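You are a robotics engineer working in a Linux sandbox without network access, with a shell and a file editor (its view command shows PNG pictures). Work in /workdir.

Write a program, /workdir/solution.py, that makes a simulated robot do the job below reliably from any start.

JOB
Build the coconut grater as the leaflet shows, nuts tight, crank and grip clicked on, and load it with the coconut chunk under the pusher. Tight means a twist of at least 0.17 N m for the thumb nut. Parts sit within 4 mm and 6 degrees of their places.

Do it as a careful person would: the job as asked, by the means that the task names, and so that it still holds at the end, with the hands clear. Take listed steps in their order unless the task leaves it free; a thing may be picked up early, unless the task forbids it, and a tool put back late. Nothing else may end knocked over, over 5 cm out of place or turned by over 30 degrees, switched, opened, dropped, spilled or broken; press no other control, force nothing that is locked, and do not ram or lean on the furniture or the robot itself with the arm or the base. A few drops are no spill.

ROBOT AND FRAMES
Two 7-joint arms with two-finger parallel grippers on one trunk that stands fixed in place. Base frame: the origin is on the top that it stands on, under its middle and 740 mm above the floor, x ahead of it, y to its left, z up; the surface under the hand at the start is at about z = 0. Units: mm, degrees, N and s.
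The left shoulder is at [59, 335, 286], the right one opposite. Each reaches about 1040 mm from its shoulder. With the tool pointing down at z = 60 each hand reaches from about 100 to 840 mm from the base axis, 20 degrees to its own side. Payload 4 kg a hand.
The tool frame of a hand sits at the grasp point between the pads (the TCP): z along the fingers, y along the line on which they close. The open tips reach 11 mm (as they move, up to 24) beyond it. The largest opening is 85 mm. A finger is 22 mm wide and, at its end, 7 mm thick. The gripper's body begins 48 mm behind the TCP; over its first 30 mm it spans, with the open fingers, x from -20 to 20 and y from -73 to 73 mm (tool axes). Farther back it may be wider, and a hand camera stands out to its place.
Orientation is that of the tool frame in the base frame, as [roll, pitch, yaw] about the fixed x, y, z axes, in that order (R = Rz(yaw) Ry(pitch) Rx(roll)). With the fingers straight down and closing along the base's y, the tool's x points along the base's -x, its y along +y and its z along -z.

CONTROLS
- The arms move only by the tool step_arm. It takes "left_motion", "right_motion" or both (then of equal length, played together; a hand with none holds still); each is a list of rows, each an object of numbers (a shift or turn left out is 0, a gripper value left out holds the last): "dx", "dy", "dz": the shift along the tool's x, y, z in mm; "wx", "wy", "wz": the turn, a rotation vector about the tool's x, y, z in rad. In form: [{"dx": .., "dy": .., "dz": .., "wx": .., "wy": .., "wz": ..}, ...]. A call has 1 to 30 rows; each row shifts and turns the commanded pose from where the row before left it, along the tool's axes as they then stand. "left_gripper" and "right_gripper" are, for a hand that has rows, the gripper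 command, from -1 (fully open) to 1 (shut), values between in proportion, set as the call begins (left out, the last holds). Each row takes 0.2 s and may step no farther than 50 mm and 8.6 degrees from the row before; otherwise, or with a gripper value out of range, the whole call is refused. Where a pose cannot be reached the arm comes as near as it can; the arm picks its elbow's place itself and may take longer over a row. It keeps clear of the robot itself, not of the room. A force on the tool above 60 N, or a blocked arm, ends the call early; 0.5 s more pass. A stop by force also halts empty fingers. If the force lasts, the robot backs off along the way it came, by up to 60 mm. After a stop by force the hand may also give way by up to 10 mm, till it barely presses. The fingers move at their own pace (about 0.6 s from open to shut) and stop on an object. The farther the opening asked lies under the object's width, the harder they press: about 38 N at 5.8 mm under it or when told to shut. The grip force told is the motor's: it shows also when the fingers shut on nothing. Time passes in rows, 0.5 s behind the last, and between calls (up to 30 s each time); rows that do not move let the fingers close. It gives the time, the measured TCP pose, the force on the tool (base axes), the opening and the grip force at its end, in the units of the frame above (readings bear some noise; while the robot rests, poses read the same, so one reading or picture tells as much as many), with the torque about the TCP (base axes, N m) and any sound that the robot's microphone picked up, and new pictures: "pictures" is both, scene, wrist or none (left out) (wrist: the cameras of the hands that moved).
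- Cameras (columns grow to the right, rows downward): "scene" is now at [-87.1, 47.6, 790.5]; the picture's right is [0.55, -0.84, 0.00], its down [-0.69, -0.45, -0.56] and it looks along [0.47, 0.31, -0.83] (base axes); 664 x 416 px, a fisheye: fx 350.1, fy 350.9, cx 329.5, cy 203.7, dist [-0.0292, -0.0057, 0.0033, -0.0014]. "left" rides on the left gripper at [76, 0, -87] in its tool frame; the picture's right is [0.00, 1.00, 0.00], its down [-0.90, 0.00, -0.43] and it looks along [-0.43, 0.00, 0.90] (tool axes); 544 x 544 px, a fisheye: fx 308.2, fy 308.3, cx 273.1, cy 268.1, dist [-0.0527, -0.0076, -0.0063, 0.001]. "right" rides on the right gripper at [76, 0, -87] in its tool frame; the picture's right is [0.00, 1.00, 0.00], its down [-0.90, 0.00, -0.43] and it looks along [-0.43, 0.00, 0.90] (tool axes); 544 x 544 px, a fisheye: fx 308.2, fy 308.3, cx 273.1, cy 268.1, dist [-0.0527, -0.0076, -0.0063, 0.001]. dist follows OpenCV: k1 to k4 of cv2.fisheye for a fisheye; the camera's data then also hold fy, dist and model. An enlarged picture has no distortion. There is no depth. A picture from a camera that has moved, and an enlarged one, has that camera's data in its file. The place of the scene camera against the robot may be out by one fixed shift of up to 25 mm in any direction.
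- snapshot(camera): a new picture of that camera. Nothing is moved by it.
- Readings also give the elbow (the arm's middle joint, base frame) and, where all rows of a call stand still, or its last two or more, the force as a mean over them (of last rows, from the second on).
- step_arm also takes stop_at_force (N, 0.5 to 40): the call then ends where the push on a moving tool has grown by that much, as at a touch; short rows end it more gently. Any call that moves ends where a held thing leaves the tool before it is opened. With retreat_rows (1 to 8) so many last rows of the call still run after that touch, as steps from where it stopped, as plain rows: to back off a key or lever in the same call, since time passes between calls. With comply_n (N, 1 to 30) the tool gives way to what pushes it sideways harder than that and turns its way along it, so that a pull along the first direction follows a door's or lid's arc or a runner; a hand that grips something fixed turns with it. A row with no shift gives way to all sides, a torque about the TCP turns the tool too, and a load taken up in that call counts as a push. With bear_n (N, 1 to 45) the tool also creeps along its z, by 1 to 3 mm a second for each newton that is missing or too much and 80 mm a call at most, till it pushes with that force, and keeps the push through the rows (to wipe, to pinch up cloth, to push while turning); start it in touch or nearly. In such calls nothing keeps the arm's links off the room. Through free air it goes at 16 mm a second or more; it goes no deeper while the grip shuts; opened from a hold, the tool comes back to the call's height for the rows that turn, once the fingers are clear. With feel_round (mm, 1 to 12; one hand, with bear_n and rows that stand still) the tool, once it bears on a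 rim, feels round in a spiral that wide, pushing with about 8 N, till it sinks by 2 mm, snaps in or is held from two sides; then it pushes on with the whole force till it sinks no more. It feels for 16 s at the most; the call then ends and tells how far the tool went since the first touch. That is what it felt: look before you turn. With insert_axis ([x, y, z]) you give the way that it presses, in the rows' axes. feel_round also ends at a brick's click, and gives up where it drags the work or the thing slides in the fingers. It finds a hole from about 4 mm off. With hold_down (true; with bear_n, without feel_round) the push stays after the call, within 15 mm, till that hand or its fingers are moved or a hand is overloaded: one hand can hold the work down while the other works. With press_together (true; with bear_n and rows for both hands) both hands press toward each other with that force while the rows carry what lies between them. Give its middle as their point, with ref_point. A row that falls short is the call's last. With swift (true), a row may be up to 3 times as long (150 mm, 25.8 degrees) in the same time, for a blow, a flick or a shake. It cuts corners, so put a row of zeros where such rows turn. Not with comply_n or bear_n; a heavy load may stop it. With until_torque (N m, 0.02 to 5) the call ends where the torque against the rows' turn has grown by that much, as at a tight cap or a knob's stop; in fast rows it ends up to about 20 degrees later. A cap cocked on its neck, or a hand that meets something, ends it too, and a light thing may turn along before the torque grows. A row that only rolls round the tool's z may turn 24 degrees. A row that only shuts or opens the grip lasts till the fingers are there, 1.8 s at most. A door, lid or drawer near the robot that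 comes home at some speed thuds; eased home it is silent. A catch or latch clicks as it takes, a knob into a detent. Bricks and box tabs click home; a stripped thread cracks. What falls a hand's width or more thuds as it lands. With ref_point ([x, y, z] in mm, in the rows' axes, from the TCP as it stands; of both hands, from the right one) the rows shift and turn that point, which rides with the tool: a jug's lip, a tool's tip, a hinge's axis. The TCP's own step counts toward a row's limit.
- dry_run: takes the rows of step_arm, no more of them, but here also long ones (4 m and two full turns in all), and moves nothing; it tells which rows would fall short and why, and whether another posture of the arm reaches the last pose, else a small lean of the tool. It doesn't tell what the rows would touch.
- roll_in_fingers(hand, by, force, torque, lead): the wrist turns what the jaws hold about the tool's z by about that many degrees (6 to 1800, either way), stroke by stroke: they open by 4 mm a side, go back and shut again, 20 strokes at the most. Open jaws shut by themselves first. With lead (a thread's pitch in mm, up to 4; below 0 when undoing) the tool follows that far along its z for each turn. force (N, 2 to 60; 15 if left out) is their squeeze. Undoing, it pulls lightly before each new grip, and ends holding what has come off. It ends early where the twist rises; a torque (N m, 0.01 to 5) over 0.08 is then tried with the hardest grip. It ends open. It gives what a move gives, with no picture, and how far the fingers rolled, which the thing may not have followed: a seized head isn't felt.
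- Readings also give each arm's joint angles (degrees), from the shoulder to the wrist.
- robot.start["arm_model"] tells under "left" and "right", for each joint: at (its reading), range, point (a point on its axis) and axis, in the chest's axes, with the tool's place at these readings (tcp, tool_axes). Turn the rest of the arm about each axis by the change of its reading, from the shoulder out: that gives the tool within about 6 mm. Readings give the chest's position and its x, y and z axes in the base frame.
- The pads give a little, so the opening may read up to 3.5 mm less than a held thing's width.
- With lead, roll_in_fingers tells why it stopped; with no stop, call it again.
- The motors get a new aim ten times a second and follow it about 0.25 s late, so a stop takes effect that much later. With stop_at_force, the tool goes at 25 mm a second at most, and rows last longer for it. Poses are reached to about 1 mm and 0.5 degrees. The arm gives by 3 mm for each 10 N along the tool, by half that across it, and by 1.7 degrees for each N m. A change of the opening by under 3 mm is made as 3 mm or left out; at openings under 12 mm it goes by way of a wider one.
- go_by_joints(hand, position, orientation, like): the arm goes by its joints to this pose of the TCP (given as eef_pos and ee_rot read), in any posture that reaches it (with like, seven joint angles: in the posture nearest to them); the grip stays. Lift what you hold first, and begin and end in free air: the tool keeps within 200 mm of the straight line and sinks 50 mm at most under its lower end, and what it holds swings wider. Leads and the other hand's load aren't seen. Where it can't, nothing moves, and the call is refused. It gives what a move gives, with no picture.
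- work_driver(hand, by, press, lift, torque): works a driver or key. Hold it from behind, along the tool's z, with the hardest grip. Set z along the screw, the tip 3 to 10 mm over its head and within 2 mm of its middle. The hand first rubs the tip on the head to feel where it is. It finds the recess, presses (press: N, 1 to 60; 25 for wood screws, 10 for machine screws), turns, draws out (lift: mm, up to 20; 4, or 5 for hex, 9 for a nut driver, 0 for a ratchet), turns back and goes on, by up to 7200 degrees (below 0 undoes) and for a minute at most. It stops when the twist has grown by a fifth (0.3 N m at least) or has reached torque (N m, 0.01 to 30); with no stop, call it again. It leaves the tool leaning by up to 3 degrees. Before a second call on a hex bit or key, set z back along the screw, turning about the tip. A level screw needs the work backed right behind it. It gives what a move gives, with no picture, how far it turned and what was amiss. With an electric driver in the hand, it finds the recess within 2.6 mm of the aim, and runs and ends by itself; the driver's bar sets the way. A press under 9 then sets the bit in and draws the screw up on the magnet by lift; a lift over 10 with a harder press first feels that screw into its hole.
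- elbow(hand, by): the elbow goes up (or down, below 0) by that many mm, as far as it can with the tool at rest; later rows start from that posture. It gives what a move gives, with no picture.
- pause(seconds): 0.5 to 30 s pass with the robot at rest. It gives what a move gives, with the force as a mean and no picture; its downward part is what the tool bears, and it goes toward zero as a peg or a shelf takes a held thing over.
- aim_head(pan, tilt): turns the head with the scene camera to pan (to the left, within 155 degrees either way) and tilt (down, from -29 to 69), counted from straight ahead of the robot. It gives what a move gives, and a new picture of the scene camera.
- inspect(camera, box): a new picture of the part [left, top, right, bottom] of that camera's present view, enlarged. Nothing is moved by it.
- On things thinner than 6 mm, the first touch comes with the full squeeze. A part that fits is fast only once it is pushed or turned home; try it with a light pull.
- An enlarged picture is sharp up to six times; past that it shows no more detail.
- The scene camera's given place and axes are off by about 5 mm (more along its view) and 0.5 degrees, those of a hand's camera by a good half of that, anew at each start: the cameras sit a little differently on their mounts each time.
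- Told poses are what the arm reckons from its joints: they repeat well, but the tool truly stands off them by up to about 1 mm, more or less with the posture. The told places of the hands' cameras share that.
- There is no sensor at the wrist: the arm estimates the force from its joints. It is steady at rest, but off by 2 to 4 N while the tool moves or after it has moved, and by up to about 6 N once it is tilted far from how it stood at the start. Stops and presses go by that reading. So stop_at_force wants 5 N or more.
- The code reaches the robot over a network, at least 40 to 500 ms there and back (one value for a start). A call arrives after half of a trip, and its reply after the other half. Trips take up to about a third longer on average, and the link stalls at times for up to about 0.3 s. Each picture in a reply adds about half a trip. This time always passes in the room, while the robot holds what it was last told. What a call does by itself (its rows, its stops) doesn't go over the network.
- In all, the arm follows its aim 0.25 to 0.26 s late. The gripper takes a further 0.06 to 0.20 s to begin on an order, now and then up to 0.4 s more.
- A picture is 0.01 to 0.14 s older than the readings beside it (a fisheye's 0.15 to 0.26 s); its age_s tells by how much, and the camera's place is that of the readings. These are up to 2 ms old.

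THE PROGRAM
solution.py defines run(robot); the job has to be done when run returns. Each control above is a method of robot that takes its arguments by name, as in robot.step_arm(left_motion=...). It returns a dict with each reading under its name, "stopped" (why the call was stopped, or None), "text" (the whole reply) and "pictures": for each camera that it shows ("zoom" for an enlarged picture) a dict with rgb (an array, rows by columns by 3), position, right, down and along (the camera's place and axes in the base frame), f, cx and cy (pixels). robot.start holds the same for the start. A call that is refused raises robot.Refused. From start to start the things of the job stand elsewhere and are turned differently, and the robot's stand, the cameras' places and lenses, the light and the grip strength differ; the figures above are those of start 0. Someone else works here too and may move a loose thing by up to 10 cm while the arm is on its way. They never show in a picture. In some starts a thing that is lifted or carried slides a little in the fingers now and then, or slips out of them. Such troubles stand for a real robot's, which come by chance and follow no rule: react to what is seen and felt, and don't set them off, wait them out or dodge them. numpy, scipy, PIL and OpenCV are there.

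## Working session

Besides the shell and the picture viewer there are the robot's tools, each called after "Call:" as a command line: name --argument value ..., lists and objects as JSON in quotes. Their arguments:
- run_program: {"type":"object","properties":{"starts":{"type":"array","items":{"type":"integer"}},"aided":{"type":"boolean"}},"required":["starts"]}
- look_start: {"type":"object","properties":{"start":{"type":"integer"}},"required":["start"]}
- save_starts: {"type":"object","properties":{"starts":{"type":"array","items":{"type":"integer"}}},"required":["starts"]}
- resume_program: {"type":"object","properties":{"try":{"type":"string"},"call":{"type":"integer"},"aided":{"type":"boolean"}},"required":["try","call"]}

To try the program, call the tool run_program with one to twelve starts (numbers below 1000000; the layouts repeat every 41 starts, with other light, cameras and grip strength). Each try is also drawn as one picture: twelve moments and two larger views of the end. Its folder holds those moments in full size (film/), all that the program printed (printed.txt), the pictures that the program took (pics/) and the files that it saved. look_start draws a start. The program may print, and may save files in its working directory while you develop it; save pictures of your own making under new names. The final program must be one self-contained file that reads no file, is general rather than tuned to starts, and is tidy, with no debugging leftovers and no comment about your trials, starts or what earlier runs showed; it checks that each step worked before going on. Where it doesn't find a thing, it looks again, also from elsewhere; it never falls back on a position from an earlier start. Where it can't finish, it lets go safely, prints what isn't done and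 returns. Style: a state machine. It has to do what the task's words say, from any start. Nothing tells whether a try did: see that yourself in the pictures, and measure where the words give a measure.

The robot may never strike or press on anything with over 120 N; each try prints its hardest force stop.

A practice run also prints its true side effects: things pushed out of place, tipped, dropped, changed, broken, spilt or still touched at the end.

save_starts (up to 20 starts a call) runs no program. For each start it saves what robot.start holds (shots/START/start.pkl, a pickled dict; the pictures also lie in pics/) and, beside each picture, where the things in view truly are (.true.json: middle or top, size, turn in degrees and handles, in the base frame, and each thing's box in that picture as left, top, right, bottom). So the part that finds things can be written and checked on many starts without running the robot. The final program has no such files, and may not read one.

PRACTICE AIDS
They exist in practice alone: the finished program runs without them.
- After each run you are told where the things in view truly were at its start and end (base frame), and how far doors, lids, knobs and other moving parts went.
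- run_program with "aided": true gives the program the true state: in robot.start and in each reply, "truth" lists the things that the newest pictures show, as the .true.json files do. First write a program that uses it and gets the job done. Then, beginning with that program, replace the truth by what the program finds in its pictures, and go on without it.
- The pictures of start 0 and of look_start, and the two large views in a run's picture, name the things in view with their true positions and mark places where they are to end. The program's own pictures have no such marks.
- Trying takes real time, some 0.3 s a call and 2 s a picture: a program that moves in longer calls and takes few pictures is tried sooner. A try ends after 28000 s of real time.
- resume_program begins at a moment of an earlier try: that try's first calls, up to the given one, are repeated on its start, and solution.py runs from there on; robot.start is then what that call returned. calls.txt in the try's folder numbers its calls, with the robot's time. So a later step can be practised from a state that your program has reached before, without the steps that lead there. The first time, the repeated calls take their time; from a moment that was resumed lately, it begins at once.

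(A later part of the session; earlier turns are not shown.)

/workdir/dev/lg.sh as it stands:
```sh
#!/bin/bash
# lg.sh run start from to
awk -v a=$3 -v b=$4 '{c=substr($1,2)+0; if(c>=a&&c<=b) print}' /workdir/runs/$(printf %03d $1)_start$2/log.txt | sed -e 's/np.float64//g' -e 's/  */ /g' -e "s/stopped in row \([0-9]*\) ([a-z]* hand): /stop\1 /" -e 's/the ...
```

Call:
run_program --starts '[0,1,4,7,9,12,13,22]' --aided true

```text
start 0: the program ran to its end; ended at 1290 s after 659 calls; force stops 0; side effects: none; picture: runs/040_start0/film.png
truly, at the start (base frame, mm): green grater base middle [435.0, 199.0, 23.0], turned -91.0 degrees; white catch bowl middle [437.0, 444.0, 21.0], turned -155.0 degrees; square post middle [529.0, 353.0, 51.0], turned 112.0 degrees; lock pin middle [160.0, 156.0, 9.0], turned 180.0 degrees; drum cradle middle [295.0, 297.0, 35.0], turned 20.0 degrees; grater drum middle [388.0, -48.0, 46.0], turned 17.0 degrees; feed hood middle [261.0, 448.0, 39.0], turned 123.0 degrees; coconut chunk middle [531.0, 202.0, 12.0], turned -72.0 degrees; wooden pusher middle [465.0, 2.0, 35.0], turned 171.0 degrees; thumb nut middle [304.0, -87.0, 12.0], turned -47.0 degrees; thumb nut middle [367.0, 57.0, 12.0], turned -145.0 degrees; grater crank middle [289.0, 26.0, 11.0], turned 54.0 degrees; crank grip middle [188.0, -9.0, 11.0], turned 24.0 degrees; brass top nut middle [380.0, -170.0, 11.0], turned -90.0 degrees; rusty cone middle [450.0, -170.0, 26.0], turned -90.0 degrees; scrap tin middle [260.0, -205.0, 11.0], turned -90.0 degrees
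truly, at the end (base frame, mm): green grater base middle [436.0, 202.0, 23.0], turned -91.0 degrees; white catch bowl middle [438.0, 235.0, 37.0], turned -156.0 degrees; square post middle [436.0, 162.0, 67.0], turned 89.0 degrees; lock pin middle [425.0, 161.0, 32.0], turned -91.0 degrees; drum cradle middle [436.0, 161.0, 136.0], turned -91.0 degrees; grater drum middle [436.0, 151.0, 151.0], turned -5.0 degrees; feed hood middle [435.0, 161.0, 190.0], turned -91.0 degrees; coconut chunk middle [531.0, 202.0, 12.0], turned -72.0 degrees; wooden pusher middle [259.0, -21.0, 35.0], turned 135.0 degrees; thumb nut middle [380.0, 162.0, 171.0], turned -30.0 degrees; thumb nut middle [492.0, 160.0, 171.0], turned -68.0 degrees; grater crank middle [468.0, 102.0, 145.0], turned 0.0 degrees; crank grip middle [502.0, 86.0, 139.0], turned 179.0 degrees
[140] grasp: the lock pin is not between the fingers
[166] insert: the lock pin stopped 48 mm short of its seat
[558] click: the crank grip does not click on
[571] grasp: the crank grip is not where it was
[592] carry: the right arm was stopped on its way
[658] Not done: coconut chunk, pusher

start 1: the program ran to its end; ended at 1204 s after 590 calls; force stops 0; side effects: none; picture: runs/040_start1/film.png
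truly, at the start (base frame, mm): green grater base middle [414.0, 63.0, 23.0], turned -166.0 degrees; white catch bowl middle [353.0, 243.0, 21.0], turned -175.0 degrees; square post middle [300.0, 346.0, 51.0], turned 13.0 degrees; lock pin middle [151.0, -42.0, 9.0], turned -177.0 degrees; drum cradle middle [181.0, 214.0, 35.0], turned 38.0 degrees; grater drum middle [355.0, -92.0, 46.0], turned -169.0 degrees; feed hood middle [245.0, 20.0, 39.0], turned -170.0 degrees; coconut chunk middle [250.0, 387.0, 12.0], turned 4.0 degrees; wooden pusher middle [123.0, -185.0, 35.0], turned -170.0 degrees; thumb nut middle [200.0, -121.0, 12.0], turned -80.0 degrees; thumb nut middle [471.0, -165.0, 12.0], turned -122.0 degrees; grater crank middle [384.0, -192.0, 11.0], turned -64.0 degrees; crank grip middle [456.0, 214.0, 11.0], turned 84.0 degrees; coconut grater leaflet middle [634.0, 130.0, 133.0], turned -90.0 degrees; rusty cone middle [400.0, -270.0, 26.0], turned -90.0 degrees; brass top nut middle [330.0, -270.0, 11.0], turned -90.0 degrees
truly, at the end (base frame, mm): green grater base middle [414.0, 63.0, 23.0], turned -166.0 degrees; white catch bowl middle [447.0, 70.0, 37.0], turned 168.0 degrees; square post middle [375.0, 53.0, 67.0], turned -166.0 degrees; lock pin middle [373.0, 62.0, 32.0], turned -166.0 degrees; drum cradle middle [375.0, 52.0, 136.0], turned -166.0 degrees; grater drum middle [363.0, 49.0, 150.0], turned 103.0 degrees; feed hood middle [374.0, 53.0, 190.0], turned -166.0 degrees; coconut chunk middle [374.0, 51.0, 187.0], turned 9.0 degrees; wooden pusher middle [374.0, 51.0, 234.0], turned -166.0 degrees; thumb nut middle [362.0, 107.0, 171.0], turned -104.0 degrees; thumb nut middle [389.0, -2.0, 171.0], turned -72.0 degrees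; grater crank middle [315.0, 40.0, 117.0], turned 100.0 degrees; crank grip middle [299.0, 40.0, 82.0], turned 106.0 degrees
[504] carry: there is no way to carry the crank grip
[589] The grater is built and loaded.

start 4: the program ran to its end; ended at 1861 s after 844 calls; force stops 0; side effects: none; picture: runs/040_start4/film.png
truly, at the start (base frame, mm): green grater base middle [380.0, 103.0, 23.0], turned -99.0 degrees; white catch bowl middle [443.0, 368.0, 21.0], turned -52.0 degrees; square post middle [492.0, 186.0, 51.0], turned 59.0 degrees; lock pin middle [113.0, 11.0, 9.0], turned 125.0 degrees; drum cradle middle [220.0, 270.0, 35.0], turned -57.0 degrees; grater drum middle [477.0, -56.0, 46.0], turned 115.0 degrees; feed hood middle [295.0, 450.0, 39.0], turned 88.0 degrees; coconut chunk middle [386.0, 262.0, 12.0], turned -153.0 degrees; wooden pusher middle [198.0, 46.0, 35.0], turned 12.0 degrees; thumb nut middle [173.0, 109.0, 12.0], turned -69.0 degrees; thumb nut middle [272.0, -161.0, 12.0], turned -31.0 degrees; grater crank middle [362.0, -114.0, 11.0], turned 123.0 degrees; crank grip middle [194.0, -149.0, 11.0], turned 92.0 degrees; rusty cone middle [400.0, -220.0, 26.0], turned -90.0 degrees; brass top nut middle [330.0, -220.0, 11.0], turned -90.0 degrees; coconut grater leaflet middle [634.0, 180.0, 133.0], turned -90.0 degrees
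truly, at the end (base frame, mm): green grater base middle [380.0, 104.0, 23.0], turned -99.0 degrees; white catch bowl middle [385.0, 137.0, 37.0], turned -56.0 degrees; square post middle [375.0, 64.0, 67.0], turned 81.0 degrees; lock pin middle [365.0, 65.0, 32.0], turned -98.0 degrees; drum cradle middle [375.0, 64.0, 136.0], turned -99.0 degrees; grater drum middle [373.0, 53.0, 151.0], turned 171.0 degrees; feed hood middle [374.0, 64.0, 190.0], turned -99.0 degrees; coconut chunk middle [374.0, 64.0, 187.0], turned 172.0 degrees; wooden pusher middle [373.0, 64.0, 234.0], turned 81.0 degrees; thumb nut middle [320.0, 73.0, 171.0], turned 150.0 degrees; thumb nut middle [430.0, 56.0, 171.0], turned -35.0 degrees; grater crank middle [381.0, 3.0, 121.0], turned -8.0 degrees; crank grip middle [394.0, -15.0, 90.0], turned -9.0 degrees
[90] grasp: the catch bowl is not where it was
[199] grasp: the grater drum is not between the fingers
[297] insert: the thumb nut stopped 8 mm short of its seat
[623] click: the crank grip does not click on
[657] click: the crank grip does not click on
[712] click: the crank grip does not click on
[745] click: the crank grip does not click on
[843] The grater is built and loaded.

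start 7: the program ran to its end; ended at 1217 s after 645 calls; force stops 0; side effects: none; picture: runs/040_start7/film.png
truly, at the start (base frame, mm): green grater base middle [424.0, 295.0, 23.0], turned -92.0 degrees; white catch bowl middle [347.0, 577.0, 21.0], turned -54.0 degrees; square post middle [263.0, 319.0, 51.0], turned -142.0 degrees; lock pin middle [363.0, 163.0, 9.0], turned 108.0 degrees; drum cradle middle [510.0, 527.0, 35.0], turned -155.0 degrees; grater drum middle [544.0, 338.0, 46.0], turned 84.0 degrees; feed hood middle [214.0, 467.0, 39.0], turned 153.0 degrees; coconut chunk middle [356.0, 463.0, 12.0], turned -132.0 degrees; wooden pusher middle [493.0, 125.0, 35.0], turned 88.0 degrees; thumb nut middle [385.0, -19.0, 12.0], turned 71.0 degrees; thumb nut middle [267.0, 185.0, 12.0], turned 80.0 degrees; grater crank middle [396.0, 81.0, 11.0], turned 9.0 degrees; crank grip middle [96.0, 115.0, 11.0], turned -63.0 degrees; rusty cone middle [450.0, -70.0, 26.0], turned -90.0 degrees; brass top nut middle [380.0, -70.0, 11.0], turned -90.0 degrees; pimento mill middle [400.0, -180.0, 81.0], turned -90.0 degrees
truly, at the end (base frame, mm): green grater base middle [424.0, 296.0, 23.0], turned -92.0 degrees; white catch bowl middle [425.0, 328.0, 37.0], turned 5.0 degrees; square post middle [423.0, 255.0, 67.0], turned -92.0 degrees; lock pin middle [413.0, 256.0, 32.0], turned -92.0 degrees; drum cradle middle [423.0, 256.0, 136.0], turned -91.0 degrees; grater drum middle [422.0, 242.0, 150.0], turned 179.0 degrees; feed hood middle [422.0, 255.0, 190.0], turned -91.0 degrees; coconut chunk middle [425.0, 255.0, 187.0], turned 179.0 degrees; wooden pusher middle [424.0, 255.0, 234.0], turned 89.0 degrees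; thumb nut middle [367.0, 256.0, 171.0], turned -63.0 degrees; thumb nut middle [479.0, 255.0, 171.0], turned -141.0 degrees; grater crank middle [422.0, 194.0, 117.0], turned 80.0 degrees; crank grip middle [421.0, 178.0, 82.0], turned -1.0 degrees
[142] insert: the lock pin stopped 48 mm short of its seat
[151] insert: the lock pin stopped 50 mm short of its seat
[185] insert: the base has moved
[644] The grater is built and loaded.

start 9: the program ran to its end; ended at 1518 s after 751 calls; force stops 0; side effects: none; picture: runs/040_start9/film.png
truly, at the start (base frame, mm): green grater base middle [417.0, 136.0, 23.0], turned -11.0 degrees; white catch bowl middle [446.0, 320.0, 21.0], turned -109.0 degrees; square post middle [245.0, 276.0, 51.0], turned -48.0 degrees; lock pin middle [217.0, -51.0, 9.0], turned -180.0 degrees; drum cradle middle [135.0, 206.0, 35.0], turned 3.0 degrees; grater drum middle [437.0, -180.0, 46.0], turned -152.0 degrees; feed hood middle [260.0, 378.0, 39.0], turned -131.0 degrees; coconut chunk middle [264.0, 23.0, 12.0], turned 111.0 degrees; wooden pusher middle [413.0, -105.0, 35.0], turned -9.0 degrees; thumb nut middle [334.0, -72.0, 12.0], turned 131.0 degrees; thumb nut middle [380.0, 15.0, 12.0], turned 21.0 degrees; grater crank middle [260.0, 173.0, 11.0], turned -103.0 degrees; crank grip middle [283.0, -122.0, 11.0], turned -166.0 degrees; coconut grater leaflet middle [634.0, 130.0, 133.0], turned -90.0 degrees; rusty cone middle [400.0, -270.0, 26.0], turned -90.0 degrees; brass top nut middle [330.0, -270.0, 11.0], turned -90.0 degrees
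truly, at the end (base frame, mm): green grater base middle [387.0, 158.0, 23.0], turned -30.0 degrees; white catch bowl middle [360.0, 174.0, 37.0], turned -49.0 degrees; square post middle [422.0, 138.0, 67.0], turned -30.0 degrees; lock pin middle [417.0, 130.0, 32.0], turned -31.0 degrees; drum cradle middle [422.0, 139.0, 136.0], turned -30.0 degrees; grater drum middle [432.0, 133.0, 151.0], turned 60.0 degrees; feed hood middle [422.0, 138.0, 190.0], turned -30.0 degrees; wooden pusher middle [422.0, 136.0, 234.0], turned 60.0 degrees; thumb nut middle [450.0, 187.0, 171.0], turned -164.0 degrees; thumb nut middle [394.0, 90.0, 171.0], turned -77.0 degrees; grater crank middle [472.0, 106.0, 118.0], turned -121.0 degrees; crank grip middle [484.0, 95.0, 83.0], turned -120.0 degrees
[222] insert: the drum cradle stopped 16 mm short of its seat
[230] insert: the drum cradle stopped 17 mm short of its seat
[273] grasp: the feed hood is not where it was
[326] lift: the left arm did not get through
[594] lift: the right arm did not get through
[712] lift: the left arm did not get through
[750] The grater is built and loaded.

start 12: the program ran to its end; ended at 1406 s after 647 calls; force stops 0; side effects: grater grip is still touched; picture: runs/040_start12/film.png
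truly, at the start (base frame, mm): green grater base middle [427.0, 108.0, 23.0], turned -91.0 degrees; white catch bowl middle [455.0, 369.0, 21.0], turned -97.0 degrees; square post middle [167.0, 254.0, 51.0], turned 115.0 degrees; lock pin middle [237.0, 237.0, 9.0], turned 58.0 degrees; drum cradle middle [400.0, 272.0, 35.0], turned -85.0 degrees; grater drum middle [230.0, 83.0, 46.0], turned 47.0 degrees; feed hood middle [313.0, 383.0, 39.0], turned -94.0 degrees; coconut chunk middle [286.0, 150.0, 12.0], turned -177.0 degrees; wooden pusher middle [544.0, 51.0, 35.0], turned -9.0 degrees; thumb nut middle [329.0, 58.0, 12.0], turned -63.0 degrees; thumb nut middle [125.0, 100.0, 12.0], turned -174.0 degrees; grater crank middle [426.0, -93.0, 11.0], turned 77.0 degrees; crank grip middle [305.0, -81.0, 11.0], turned -170.0 degrees; brass top nut middle [380.0, -220.0, 11.0], turned -90.0 degrees; rusty cone middle [450.0, -220.0, 26.0], turned -90.0 degrees; coconut grater leaflet middle [684.0, 180.0, 133.0], turned -90.0 degrees
truly, at the end (base frame, mm): green grater base middle [428.0, 110.0, 23.0], turned -91.0 degrees; white catch bowl middle [429.0, 145.0, 37.0], turned -7.0 degrees; square post middle [428.0, 70.0, 67.0], turned 89.0 degrees; lock pin middle [418.0, 71.0, 32.0], turned -91.0 degrees; drum cradle middle [428.0, 71.0, 136.0], turned -91.0 degrees; grater drum middle [428.0, 57.0, 151.0], turned -179.0 degrees; feed hood middle [427.0, 70.0, 190.0], turned -91.0 degrees; coconut chunk middle [286.0, 150.0, 12.0], turned -177.0 degrees; wooden pusher middle [544.0, 51.0, 35.0], turned -9.0 degrees; thumb nut middle [484.0, 70.0, 171.0], turned -98.0 degrees; thumb nut middle [372.0, 72.0, 171.0], turned 65.0 degrees; grater crank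 middle [430.0, 9.0, 117.0], turned 4.0 degrees; crank grip middle [390.0, -32.0, 139.0], turned 177.0 degrees; brass top nut middle [380.0, -220.0, 11.0], turned -90.0 degrees; rusty cone middle [450.0, -220.0, 26.0], turned -90.0 degrees; scrap tin middle [260.0, -255.0, 11.0], turned -90.0 degrees
[385] insert: the thumb nut stopped 12 mm short of its seat
[394] insert: the thumb nut stopped 11 mm short of its seat
[403] insert: the thumb nut stopped 11 mm short of its seat
[573] insert: the crank grip stopped 20 mm short of its seat
[612] click: the crank grip does not click on
[639] align: the grater is not where it was
[643] carry: there is no way to carry the crank grip
[644] carry: there is no way to carry the crank grip
[645] carry: there is no way to carry the crank grip
[646] carry: there is no way to carry the crank grip
[646] DEV LIMIT

start 13: the program ran to its end; ended at 2855 s after 1563 calls; force stops 0; side effects: none; picture: runs/040_start13/film.png
truly, at the start (base frame, mm): green grater base middle [446.0, 331.0, 23.0], turned -91.0 degrees; white catch bowl middle [415.0, 515.0, 21.0], turned -169.0 degrees; square post middle [526.0, 466.0, 51.0], turned 96.0 degrees; lock pin middle [361.0, 27.0, 9.0], turned -163.0 degrees; drum cradle middle [125.0, 470.0, 35.0], turned 28.0 degrees; grater drum middle [502.0, 116.0, 46.0], turned -81.0 degrees; feed hood middle [188.0, 277.0, 39.0], turned 137.0 degrees; coconut chunk middle [420.0, 177.0, 12.0], turned 54.0 degrees; wooden pusher middle [219.0, 93.0, 35.0], turned 175.0 degrees; thumb nut middle [145.0, 104.0, 12.0], turned -134.0 degrees; thumb nut middle [477.0, 195.0, 12.0], turned -132.0 degrees; grater crank middle [467.0, 10.0, 11.0], turned 69.0 degrees;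 crank grip middle [546.0, 232.0, 11.0], turned -78.0 degrees; coconut grater leaflet middle [684.0, 330.0, 133.0], turned -90.0 degrees; rusty cone middle [450.0, -70.0, 26.0], turned -90.0 degrees; brass top nut middle [380.0, -70.0, 11.0], turned -90.0 degrees
truly, at the end (base frame, mm): green grater base middle [446.0, 331.0, 23.0], turned -91.0 degrees; white catch bowl middle [449.0, 366.0, 37.0], turned -171.0 degrees; square post middle [446.0, 292.0, 67.0], turned 89.0 degrees; lock pin middle [437.0, 291.0, 32.0], turned -91.0 degrees; drum cradle middle [125.0, 470.0, 35.0], turned 28.0 degrees; grater drum middle [502.0, 116.0, 46.0], turned -81.0 degrees; feed hood middle [188.0, 277.0, 39.0], turned 137.0 degrees; coconut chunk middle [420.0, 177.0, 12.0], turned 54.0 degrees; wooden pusher middle [219.0, 93.0, 35.0], turned 175.0 degrees; thumb nut middle [145.0, 104.0, 12.0], turned -134.0 degrees; thumb nut middle [477.0, 195.0, 12.0], turned -132.0 degrees; grater crank middle [467.0, 10.0, 11.0], turned 69.0 degrees; crank grip middle [546.0, 232.0, 11.0], turned -78.0 degrees; rusty cone middle [450.0, -70.0, 26.0], turned -90.0 degrees; brass top nut middle [380.0, -70.0, 11.0], turned -90.0 degrees; coconut grater leaflet middle [684.0, 330.0, 133.0], turned -90.0 degrees
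[167] approach: there is no way to the drum cradle
[248] approach: there is no way to the drum cradle
[332] approach: there is no way to the drum cradle
[410] approach: there is no way to the drum cradle
[495] approach: there is no way to the drum cradle
[571] approach: there is no way to the drum cradle
[654] approach: there is no way to the drum cradle
[731] approach: there is no way to the drum cradle
[813] approach: there is no way to the drum cradle
[890] approach: there is no way to the drum cradle
[890] DEV LIMIT

start 22: the program ran to its end; ended at 1680 s after 781 calls; force stops 0; side effects: grater hood is still touched; grater grip is still touched; picture: runs/040_start22/film.png
truly, at the start (base frame, mm): green grater base middle [438.0, 191.0, 23.0], turned -105.0 degrees; white catch bowl middle [453.0, 472.0, 21.0], turned 97.0 degrees; square post middle [471.0, 383.0, 51.0], turned 94.0 degrees; lock pin middle [75.0, 101.0, 9.0], turned 34.0 degrees; drum cradle middle [240.0, 286.0, 35.0], turned -88.0 degrees; grater drum middle [354.0, 0.0, 46.0], turned -135.0 degrees; feed hood middle [284.0, 428.0, 39.0], turned 94.0 degrees; coconut chunk middle [524.0, 385.0, 12.0], turned -177.0 degrees; wooden pusher middle [416.0, -78.0, 35.0], turned 90.0 degrees; thumb nut middle [323.0, 169.0, 12.0], turned 108.0 degrees; thumb nut middle [428.0, -8.0, 12.0], turned 4.0 degrees; grater crank middle [252.0, 178.0, 11.0], turned 93.0 degrees; crank grip middle [176.0, 175.0, 11.0], turned 32.0 degrees; rusty cone middle [450.0, -170.0, 26.0], turned -90.0 degrees; brass top nut middle [380.0, -170.0, 11.0], turned -90.0 degrees; scrap tin middle [260.0, -205.0, 11.0], turned -90.0 degrees
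truly, at the end (base frame, mm): green grater base middle [438.0, 191.0, 23.0], turned -105.0 degrees; white catch bowl middle [447.0, 223.0, 37.0], turned 111.0 degrees; square post middle [428.0, 153.0, 67.0], turned 75.0 degrees; lock pin middle [417.0, 155.0, 32.0], turned -105.0 degrees; drum cradle middle [429.0, 153.0, 136.0], turned -105.0 degrees; grater drum middle [426.0, 142.0, 151.0], turned -15.0 degrees; feed hood middle [428.0, 152.0, 190.0], turned -105.0 degrees; coconut chunk middle [524.0, 385.0, 12.0], turned -177.0 degrees; wooden pusher middle [416.0, -78.0, 35.0], turned 90.0 degrees; thumb nut middle [375.0, 168.0, 171.0], turned 4.0 degrees; grater crank middle [411.0, 97.0, 117.0], turned 148.0 degrees; crank grip middle [398.0, 61.0, 75.0], turned -96.0 degrees; rusty cone middle [450.0, -170.0, 26.0], turned -90.0 degrees; brass top nut middle [380.0, -170.0, 11.0], turned -90.0 degrees; coconut grater leaflet middle [677.0, 217.0, 133.0], turned -89.0 degrees; scrap tin middle [260.0, -205.0, 11.0], turned -90.0 degrees
[173] insert: the lock pin stopped 50 mm short of its seat
[238] grasp: the feed hood is not where it was
[508] carry: the left arm was stopped on its way
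[560] align: the grater is not where it was
[661] insert: the crank grip stopped 22 mm short of its seat
[682] insert: the crank grip stopped 20 mm short of its seat
[703] insert: the crank grip stopped 18 mm short of its seat
[724] insert: the crank grip stopped 21 mm short of its seat
[762] insert: the crank grip stopped 21 mm short of its seat
[780] insert: the crank grip stopped 20 mm short of its seat
[780] DEV LIMIT
```

```bash
cd /workdir; grep -h "audit\|end; cpu" runs/040_start*/log.txt | cut -c1-420; dev/lg.sh 40 0 490 600 175 | grep -v "blob\|merit"
```

```text
[658 1290s] end; cpu 172 s
[659 1290s] audit bowl[0,1,0] y-65 t0 post[0,1,0] y-180 t0 pin[1,-4,1] y0 t3 cradle[1,1,0] y0 t0 drum[-1,1,1] y86 t90 hood[1,0,1] y0 t0 nut[1,1,1] y61 t0 nut[1,1,1] y23 t0 crank[-1,34,28] y91 t90 grip[-1,68,59] y-90 t90 chunk ? pusher ?
[589 1204s] end; cpu 166 s
[590 1204s] audit bowl[-1,1,0] y-26 t0 post[0,0,0] y0 t0 pin[0,-3,1] y0 t3 cradle[1,1,0] y0 t0 drum[1,1,0] y-91 t90 hood[1,0,1] y0 t0 nut[0,1,1] y62 t0 nut[0,1,1] y94 t0 crank[1,-2,0] y-94 t90 grip[2,-6,2] y-88 t90 chunk[2,2,0] y175 t3 pusher[2,2,1] y0 t3
[646 1384s] end; cpu 187 s
[647 1384s] audit bowl[-2,0,0] y84 t0 post[0,1,0] y-180 t0 pin[-1,-3,1] y0 t3 cradle[-1,1,0] y0 t0 drum[1,1,1] y-88 t90 hood[0,0,1] y0 t0 nut[-1,1,1] y156 t0 nut[-1,1,1] y-7 t0 crank[1,4,0] y95 t90 grip ? chunk ? pusher ?
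[890 2854s] end; cpu 199 s
[891 2854s] audit bowl[-2,2,0] y-80 t0 post[-1,1,0] y-180 t0 pin[0,-2,1] y0 t3 cradle ? drum ? hood ? nut ? nut ? crank ? grip ? chunk ? pusher ?
[780 1679s] end; cpu 202 s
[781 1679s] audit bowl[0,0,0] y-144 t0 post[-1,0,0] y-180 t0 pin[0,-5,1] y0 t3 cradle[-1,1,0] y0 t0 drum[-2,1,1] y90 t91 hood[0,0,1] y0 t0 nut[-1,1,1] y109 t0 nut[0,1,1] y-94 t0 crank[-2,-2,0] y-108 t91 grip ? chunk ? pusher ?
[843 1860s] end; cpu 203 s
[844 1860s] audit bowl[0,0,0] y43 t0 post[0,1,0] y-180 t0 pin[1,-3,1] y1 t3 cradle[0,1,0] y0 t0 drum[-1,1,1] y-90 t90 hood[0,0,1] y0 t0 nut[0,2,1] y-111 t0 nut[0,1,1] y64 t0 crank[-1,17,4] y91 t90 grip[0,32,10] y90 t90 chunk[0,0,0] y-89 t2 pusher[1,-1,1] y-180 t2
[644 1217s] end; cpu 169 s
[645 1217s] audit bowl[1,0,0] y97 t0 post[1,0,1] y0 t0 pin[0,-4,1] y0 t3 cradle[0,0,0] y1 t0 drum[2,0,0] y-89 t90 hood[1,-1,1] y1 t0 nut[2,0,1] y29 t0 nut[-1,0,1] y-49 t0 crank[2,2,0] y172 t90 grip[2,1,2] y91 t90 chunk[1,2,0] y-89 t1 pusher[1,1,1] y-179 t1
[750 1518s] end; cpu 200 s
[751 1518s] audit bowl[2,0,0] y-19 t0 post[0,0,0] y0 t0 pin[0,-3,1] y-1 t3 cradle[0,1,0] y0 t0 drum[-1,1,1] y90 t90 hood[0,0,1] y0 t0 nut[0,1,1] y-47 t0 nut[0,1,1] y-134 t0 crank[-1,-3,1] y-91 t90 grip[0,-6,3] y-90 t90 chunk ? pusher[1,-2,1] y90 t2
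[490 976s] STEADY crank 
[492 981s] step left 3 {'gripper': -0.45} [434.7, 217.8, 311.2] F [-2.9, 1.2, 0.1] w 62.1 0.1 
[493 981s] locate base 0.84 d[ 1.8 -0.5 0. ] r[-0. 0. 0.1] err[ 0.2 1. -0.4] y-91.0 t0 #138
[494 984s] step left 6 {} [435.0, 187.1, 259.5] F [-3.3, 2.0, -0.7] w 62.1 0.2 
[495 986s] step left 10 {'t_force': 10} [434.5, 164.7, 220.3] F [-3.3, -0.6, 0.3] w 62.1 0.0 
[496 988s] step left 3 {'gripper': 1.0} [434.4, 164.9, 220.6] F [-3.8, -1.0, -0.2] w 42.1 37.3 
[497 989s] step left 5 {} [434.8, 164.8, 220.5] F [-6.3, -0.4, 16.6] w 42.1 38.1 
[497 989s] ALIGN crank right 0.7 [0.03, 0.28, -0.96]
[498 989s] locate crank 0.76 d[ 0.5 0.2 -0.1] r[-0.6 0. -0.1] err[ 0.1 1.6 -1.6] y-5.0 t89 #139
[498 989s] locate group 0.50 d[ 0. 0. -0.] r[ 0. 0.1 -0.2] #140
[498 989s] locate group 0.61 d[0.1 0.7 0.2] r[-0.7 0.4 0.8] #141
[498 989s] locate drum 0.83 d[-0.2 0.7 0.3] r[-0.6 -0. -0.6] err[-0.5 1.3 -1.6] y178.0 t90 #142
[498 989s] locate drum 0.83 d[ 0. -0. 0.1] r[ 0. -0. -0.] err[-0.5 1.2 -1.5] y178.0 t90 #143
[498 989s] INSERT crank 
[500 995s] step right 12 {'t_force': 8} [433.5, 89.8, 166.2] F [-1.6, -5.3, -0.3] w 23.7 37.6 
[500 995s] CLICK crank 
[501 996s] step right 3 {} [433.6, 90.7, 166.0] F [-2.3, -8.6, 0.0] w 23.7 37.5 
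[502 997s] step right 3 {} [434.5, 91.8, 165.8] F [-2.8, -12.0, 0.4] w 23.9 37.7 
[503 998s] step right 3 {} [434.8, 92.6, 165.4] F [-2.8, -15.1, 1.1] w 23.9 38.1 
[504 1000s] step right 3 {} [435.1, 93.6, 165.4] F [-2.1, -17.6, 1.8] w 23.9 37.9 
[505 1001s] step right 3 {} [435.4, 94.5, 165.3] F [-2.3, -19.6, 2.2] w 23.9 37.6 
[506 1002s] step right 3 {} [435.7, 95.5, 165.2] F [-2.2, -21.7, 2.5] w 23.9 37.8 
[507 1003s] step right 3 {} [436.1, 97.2, 165.8] F [-2.7, -23.8, 3.2] w 23.9 38.0 ['heard: snap']
[508 1006s] step right 8 {} [433.3, 90.1, 165.4] F [3.6, 1.5, -5.4] w 23.7 38.1 
[508 1006s] RELEASE crank 
[515 1021s] step left 21 {'t_force': 25} [435.2, 219.0, 312.3] F [-2.9, 0.1, -1.5] w 61.2 0.1 
[515 1021s] VERIFY crank 
[516 1021s] locate group 0.49 d[-0.2 -0.1 -0. ] r[ 0.1 -0.4 -0.1] #144
[516 1021s] locate group 0.47 d[0.2 0.3 0.1] r[-0.4 0.2 0.6] #145
[516 1021s] locate group 0.42 d[0.1 0.6 0.2] r[-0.6 0. 0.1] #146
[516 1021s] locate crank 0.55 d[ 1.2 -0.5 0.6] r[-0. -3.1 0.4] err[-30.9 0.4 -28.5] y-1.0 t90 #147
[516 1021s] CHOOSE 
[516 1021s] APPROACH crank grip 
[520 1040s] GRASP crank grip right 8.4 [0.2, 0.09, -0.98]
[522 1041s] locate grip 0.87 d[ 0.4 -1.4 -0.3] r[ 0. -0. 0.8] err[1.3 0. 0.1] y24.0 t88 #148
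[524 1043s] locate grip 0.82 d[ 0.7 -0.3 -0.2] r[ 0. -0. -0.7] err[ 1.8 -0. -0.2] y24.0 t88 #149
[525 1046s] step right 10 {'t_force': 10} [193.2, -7.0, 26.9] F [0.2, -0.3, 0.1] w 34.7 0.2 
[526 1047s] step right 3 {'gripper': 1.0} [193.2, -7.0, 27.1] F [0.1, 0.0, 0.6] w 20.0 38.0 
[526 1047s] LIFT crank grip 
[528 1052s] CARRY crank grip 
[529 1052s] locate grip 0.78 d[ 0.4 -0.2 0. ] r[-0.1 0.1 -0.4] err[ 1.5 0.1 -0.6] y15.0 t88 #150
[532 1066s] STEADY crank grip 
[534 1072s] step left 3 {'gripper': -0.45} [435.9, 217.4, 311.9] F [-3.0, 1.8, 0.2] w 61.2 0.1 
[535 1072s] locate base 0.84 d[-0.2 -0.1 0.1] r[0. 0. 0.] err[-0. 1. -0.3] y-91.0 t0 #151
[536 1074s] step left 6 {} [434.6, 187.0, 259.8] F [-3.0, 0.2, -1.7] w 61.2 0.1 
[537 1076s] step left 9 {'t_force': 10} [433.9, 164.4, 220.5] F [-3.3, 1.7, -1.9] w 61.2 0.0 
[538 1078s] step left 3 {'gripper': 1.0} [434.2, 164.6, 220.8] F [-2.6, 1.3, -1.2] w 42.1 38.1 
[539 1079s] step left 5 {} [434.7, 164.5, 221.0] F [-5.7, 2.1, 16.1] w 42.1 37.8 
[539 1079s] ALIGN crank grip right 2.0 [-0.19, 0.25, -0.95]
[540 1079s] locate grip 0.80 d[-0.1 -0.1 0.6] r[ 0.8 -0.1 -0.5] err[ 0.4 1.2 -1.1] y1.0 t90 #152
[540 1079s] locate group 0.16 d[-0. 0. 0.] r[-0.1 -0.1 0.1] #153
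[540 1079s] locate group 0.23 d[0.1 0. 0. ] r[-0. 0.1 0.6] #154
[540 1079s] locate group 0.48 d[0. 0.6 0.2] r[-0.6 0. 0. ] #155
[540 1079s] locate crank 0.58 d[-0.1 0.1 -0. ] r[0.2 2.3 0.1] err[-33.6 1. -29.3] y-1.0 t90 #156
[540 1079s] locate crank 0.60 d[ 0. -0. -0.1] r[ 0. -0. 0.] err[-33.6 1. -29.4] y-1.0 t90 #157
[540 1079s] INSERT crank grip 
[542 1085s] step right 15 {'t_force': 8} [437.8, 86.1, 95.3] F [0.1, -1.0, 0.0] w 20.0 37.6 ['stop15 force
[542 1085s] CLICK crank grip 
[543 1087s] step right 3 {} [437.4, 87.0, 95.8] F [1.6, -3.2, -0.7] w 20.0 37.6 
[544 1088s] step right 3 {} [438.0, 89.0, 95.7] F [2.6, -5.4, -0.5] w 20.0 37.6 
[545 1089s] step right 3 {} [438.7, 90.1, 95.5] F [2.4, -7.3, 0.2] w 20.0 38.0 
[546 1090s] step right 3 {} [439.3, 91.3, 95.2] F [2.2, -9.4, 0.6] w 20.0 37.9 
[547 1091s] step right 3 {} [439.8, 92.8, 95.5] F [2.6, -11.8, 1.2] w 20.0 37.2 
[548 1093s] step right 3 {} [440.6, 93.9, 95.2] F [1.8, -14.0, 2.2] w 20.0 37.5 
[549 1094s] step right 3 {} [441.0, 95.0, 95.5] F [2.7, -16.0, 1.6] w 20.0 37.6 
[550 1095s] step right 3 {} [441.8, 96.0, 95.3] F [2.4, -18.6, 2.6] w 20.0 37.3 
[551 1096s] step right 3 {} [442.0, 96.3, 95.3] F [1.7, -21.7, 3.3] w 20.0 37.4 
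[552 1097s] step right 3 {} [442.4, 96.8, 95.3] F [0.9, -26.0, 4.4] w 20.0 38.0 
[553 1098s] step right 3 {} [442.7, 97.2, 95.3] F [0.1, -30.1, 5.7] w 20.0 38.1 
[554 1100s] step right 3 {} [442.8, 97.7, 95.3] F [-0.6, -34.8, 7.0] w 20.0 38.0 
[555 1101s] step right 3 {} [443.1, 98.3, 95.5] F [-0.4, -37.2, 8.7] w 20.0 38.0 
[556 1102s] step right 3 {} [443.5, 100.0, 95.4] F [-0.5, -39.2, 8.1] w 20.0 37.1 
[557 1105s] step right 11 {} [436.1, 87.1, 94.9] F [1.2, -1.8, -1.8] w 20.0 37.7 
[558 1107s] step right 5 {'t_force': 8} [435.9, 78.7, 95.2] F [1.0, -0.1, 0.9] w 20.0 37.6 
[558 1107s] !! click: the crank grip does not click on
[558 1107s] RECOVER crank grip 
[559 1108s] step right 5 {'t_force': 25} [437.3, 55.8, 96.2] F [0.7, 0.1, -2.2] w 20.0 37.4 
[560 1111s] step right 14 {'t_force': 25} [448.4, 58.9, 140.0] F [1.3, -1.8, -0.7] w 0.0 30.5 ['heard: thud', 'stop10 the held thing left the tool; the commanded pose is now t
[567 1124s] step left 21 {'t_force': 25} [435.7, 217.5, 311.9] F [-2.8, 1.2, -1.1] w 61.2 0.1 
[567 1124s] CHOOSE 
[567 1124s] APPROACH crank grip 
[569 1131s] GRASP crank grip right 1.5 [-0.21, 0.49, -0.85]
[571 1132s] locate grip 0.50 d[0.8 7.1 0.1] r[ 0. -0. 5.5] err[122.7 -24.4 113.6] y180.0 t88 #158
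[571 1132s] !! grasp: the crank grip is not where it was
[571 1132s] RECOVER crank grip 
[573 1134s] step right 1 {'t_force': 25} [470.4, 3.2, 228.8] F [0.8, -1.0, -0.8] w 34.7 0.0 
[573 1134s] CHOOSE 
[573 1134s] SEARCH 
[579 1141s] CHOOSE 
[579 1141s] APPROACH crank grip 
[581 1149s] GRASP crank grip right 5.8 [0.09, 0.45, -0.89]
[583 1150s] locate grip 0.97 d[-0.3 -0.1 -0.4] r[-0. 0. -0.1] err[ 0.3 -1.6 -0. ] y180.0 t88 #162
[585 1152s] locate grip 0.97 d[ 0.1 0. -0.4] r[ 0. -0. 0.] err[ 0.4 -1.6 -0.4] y180.0 t88 #163
[586 1155s] step right 10 {'t_force': 10} [324.8, 85.0, 27.4] F [0.8, 1.5, -1.0] w 34.7 0.0 
[587 1157s] step right 3 {'gripper': 1.0} [326.1, 84.6, 27.2] F [1.1, 2.1, 0.1] w 21.2 38.0 
[587 1157s] LIFT crank grip 
[589 1161s] CARRY crank grip 
[590 1161s] locate grip 0.83 d[ 0.6 -0.6 -0.9] r[-0.1 -0.1 0. ] err[-0.7 -1.7 -1.6] y179.0 t88 #164
[592 1166s] go right dq 24 off 9.0 [ 2. 47. -48. 96. 12. 54. 29.] [372.2, -11.2, 118.9] ['heard: thud', 'stopped (right hand): the held thing left the tool; the commanded pose
[592 1166s] !! carry: the right arm was stopped on its way
[592 1166s] RECOVER crank grip 
[593 1168s] CHOOSE 
[593 1168s] SEARCH 
[599 1170s] CHOOSE 
[599 1170s] APPROACH crank grip 
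```

```bash
cd /workdir; cat dev/sheet.py; python3 dev/sheet.py 3 440 runs/040_start0/L139* runs/040_start0/L147* runs/040_start0/L156* ; dev/lg.sh 40 0 600 660 150 | grep -v "blob\|merit\|step"; 
```

```text
import sys,glob,cv2,numpy as np
fs=[f for a in sys.argv[3:] for f in sorted(glob.glob(a))]
cols,size=int(sys.argv[1]),int(sys.argv[2]); ims=[]
for f in fs:
    i=cv2.imread(f); s=size/max(i.shape[:2]); i=cv2.resize(i,None,fx=s,fy=s,interpolation=cv2.INTER_AREA)
    c=np.zeros((size,size,3),np.uint8); c[:i.shape[0],:i.shape[1]]=i[:size,:size]
    cv2.putText(c,f.split('/')[-1][:-4],(3,14),0,0.45,(255,0,255),1); ims.append(c)
while len(ims)%cols: ims.append(ims[0]*0)
cv2.imwrite('/workdir/pics/a.jpg',np.vstack([np.hstack(ims[i:i+cols]) for i in range(0,len(ims),cols)]),[1,88]); print(len(fs))
3
[601 1180s] GRASP crank grip right 3.6 [-0.41, -0.21, -0.89]
[603 1181s] locate grip 0.97 d[-0.5 0.7 -0.3] r[ 0. 0. -0.3] err[ 0.4 -0.1 0.2] y-65.0 t87 #169
[605 1183s] locate grip 0.95 d[-0. 0.1 -0.4] r[-0. -0. 0.1] err[ 0.4 0. -0.1] y-65.0 t87 #170
[607 1188s] LIFT crank grip 
[609 1192s] CARRY crank grip 
[610 1192s] locate grip 0.90 d[ 0.2 -0.9 -1. ] r[-0.1 -0.1 -0. ] err[ 0.8 0.1 -1.4] y-66.0 t87 #171
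[611 1197s] STEADY crank grip 
[614 1202s] locate base 0.84 d[ 0.4 1.5 -0.1] r[-0. -0. 0.4] err[-0.6 -0.6 -0.4] y-91.0 t0 #172
[618 1210s] ALIGN crank grip right 1.7 [-0.41, 0.5, -0.76]
[619 1210s] locate grip 0.86 d[-0.1 -1.7 0.2] r[ 0.3 -0. -0. ] err[-0.7 -0.7 -0.7] y-180.0 t91 #173
[619 1210s] locate group 0.36 d[-0.1 -0. 0.1] r[ 0. 0. -0.5] #174
[619 1210s] locate group 0.44 d[0.3 0.2 0.1] r[-0.3 1. 0. ] #175
[619 1210s] locate group 0.41 d[0.1 0.5 0.3] r[-0.6 0. 0.3] #176
[619 1210s] locate crank 0.48 d[ 0.3 -0.1 0.2] r[0.6 1.5 0.5] err[-34.1 -0.6 -28.5] y-1.0 t90 #177
[619 1210s] locate crank 0.64 d[ 0.1 0.2 -0. ] r[ -1.3 -81.6 0.4] err[-1.3 -1. -0.7] y-1.0 t90 #178
[619 1210s] locate crank 0.65 d[0.1 0. 0. ] r[ 0. 0. -0.] err[-1.3 -1. -0.7] y-1.0 t90 #179
[619 1210s] INSERT crank grip 
[621 1219s] CLICK crank grip 
[623 1222s] RELEASE crank grip 
[630 1236s] VERIFY crank grip 
[631 1236s] locate group 0.73 d[ 0.1 -0.1 0. ] r[ 0.2 0.3 -0.1] #180
[631 1236s] locate group 0.76 d[0.2 0.1 0. ] r[-0.1 1. 0.2] #181
[631 1236s] locate group 0.70 d[0.3 1.2 0.3] r[-0.2 0. 0. ] #182
[631 1236s] locate group 0.70 d[-0. -0.3 0.3] r[0.2 0.3 0. ] #183
[631 1236s] locate grip 0.93 d[-0.8 -0.3 0.6] r[ 0.2 -0. 0. ] err[ 2.6 -1. -1.9] y179.0 t90 #184
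[631 1236s] CHOOSE 
[631 1236s] APPROACH pusher 
[634 1246s] go right dq 34 off 4.3 [14. -5. -1. 86. -9. 58. 22.] [507.5, -162.4, 530.1] []
[638 1257s] GRASP pusher left 8.0 [-0.0, 0.0, -1.0]
[640 1259s] locate pusher 0.84 d[ 0.8 0.4 -0.2] r[ 0. 0. -0.2] err[-0.5 1.2 -0.7] y171.0 t0 #185
[642 1261s] locate pusher 0.85 d[-0. -0.2 -0.2] r[ 0. 0. -0.3] err[-0.5 1. -0.9] y171.0 t0 #186
[644 1266s] LIFT pusher 
[646 1270s] CARRY pusher 
[647 1270s] locate pusher 0.85 d[-0.3 1.1 -0.1] r[ 1. -0.1 0.1] err[-0.3 1.5 -0.3] y171.0 t0 #187
[648 1274s] SET_DOWN pusher left 6.8 [-0.01, -0.01, -1.0]
[649 1274s] locate pusher 0.85 d[-0. 0.1 -0.2] r[0. 0.1 0.2] err[ 0.1 1.3 -0.6] y135.0 t1 #188
[656 1284s] locate pusher 0.80 d[-2.3 -1.5 -0. ] r[ 0. 0. -0.1] err[-0.3 1.5 -0.5] y135.0 t0 #189
[656 1284s] CHOOSE 
[656 1284s] FINISH pusher 
[658 1290s] !! Not done: coconut chunk, pusher
[658 1290s] end; cpu 172 s
[659 1290s] audit bowl[0,1,0] y-65 t0 post[0,1,0] y-180 t0 pin[1,-4,1] y0 t3 cradle[1,1,0] y0 t0 drum[-1,1,1] y86 t90 hood[1,0,1] y0 t0 nut[1,1,1] y61
```

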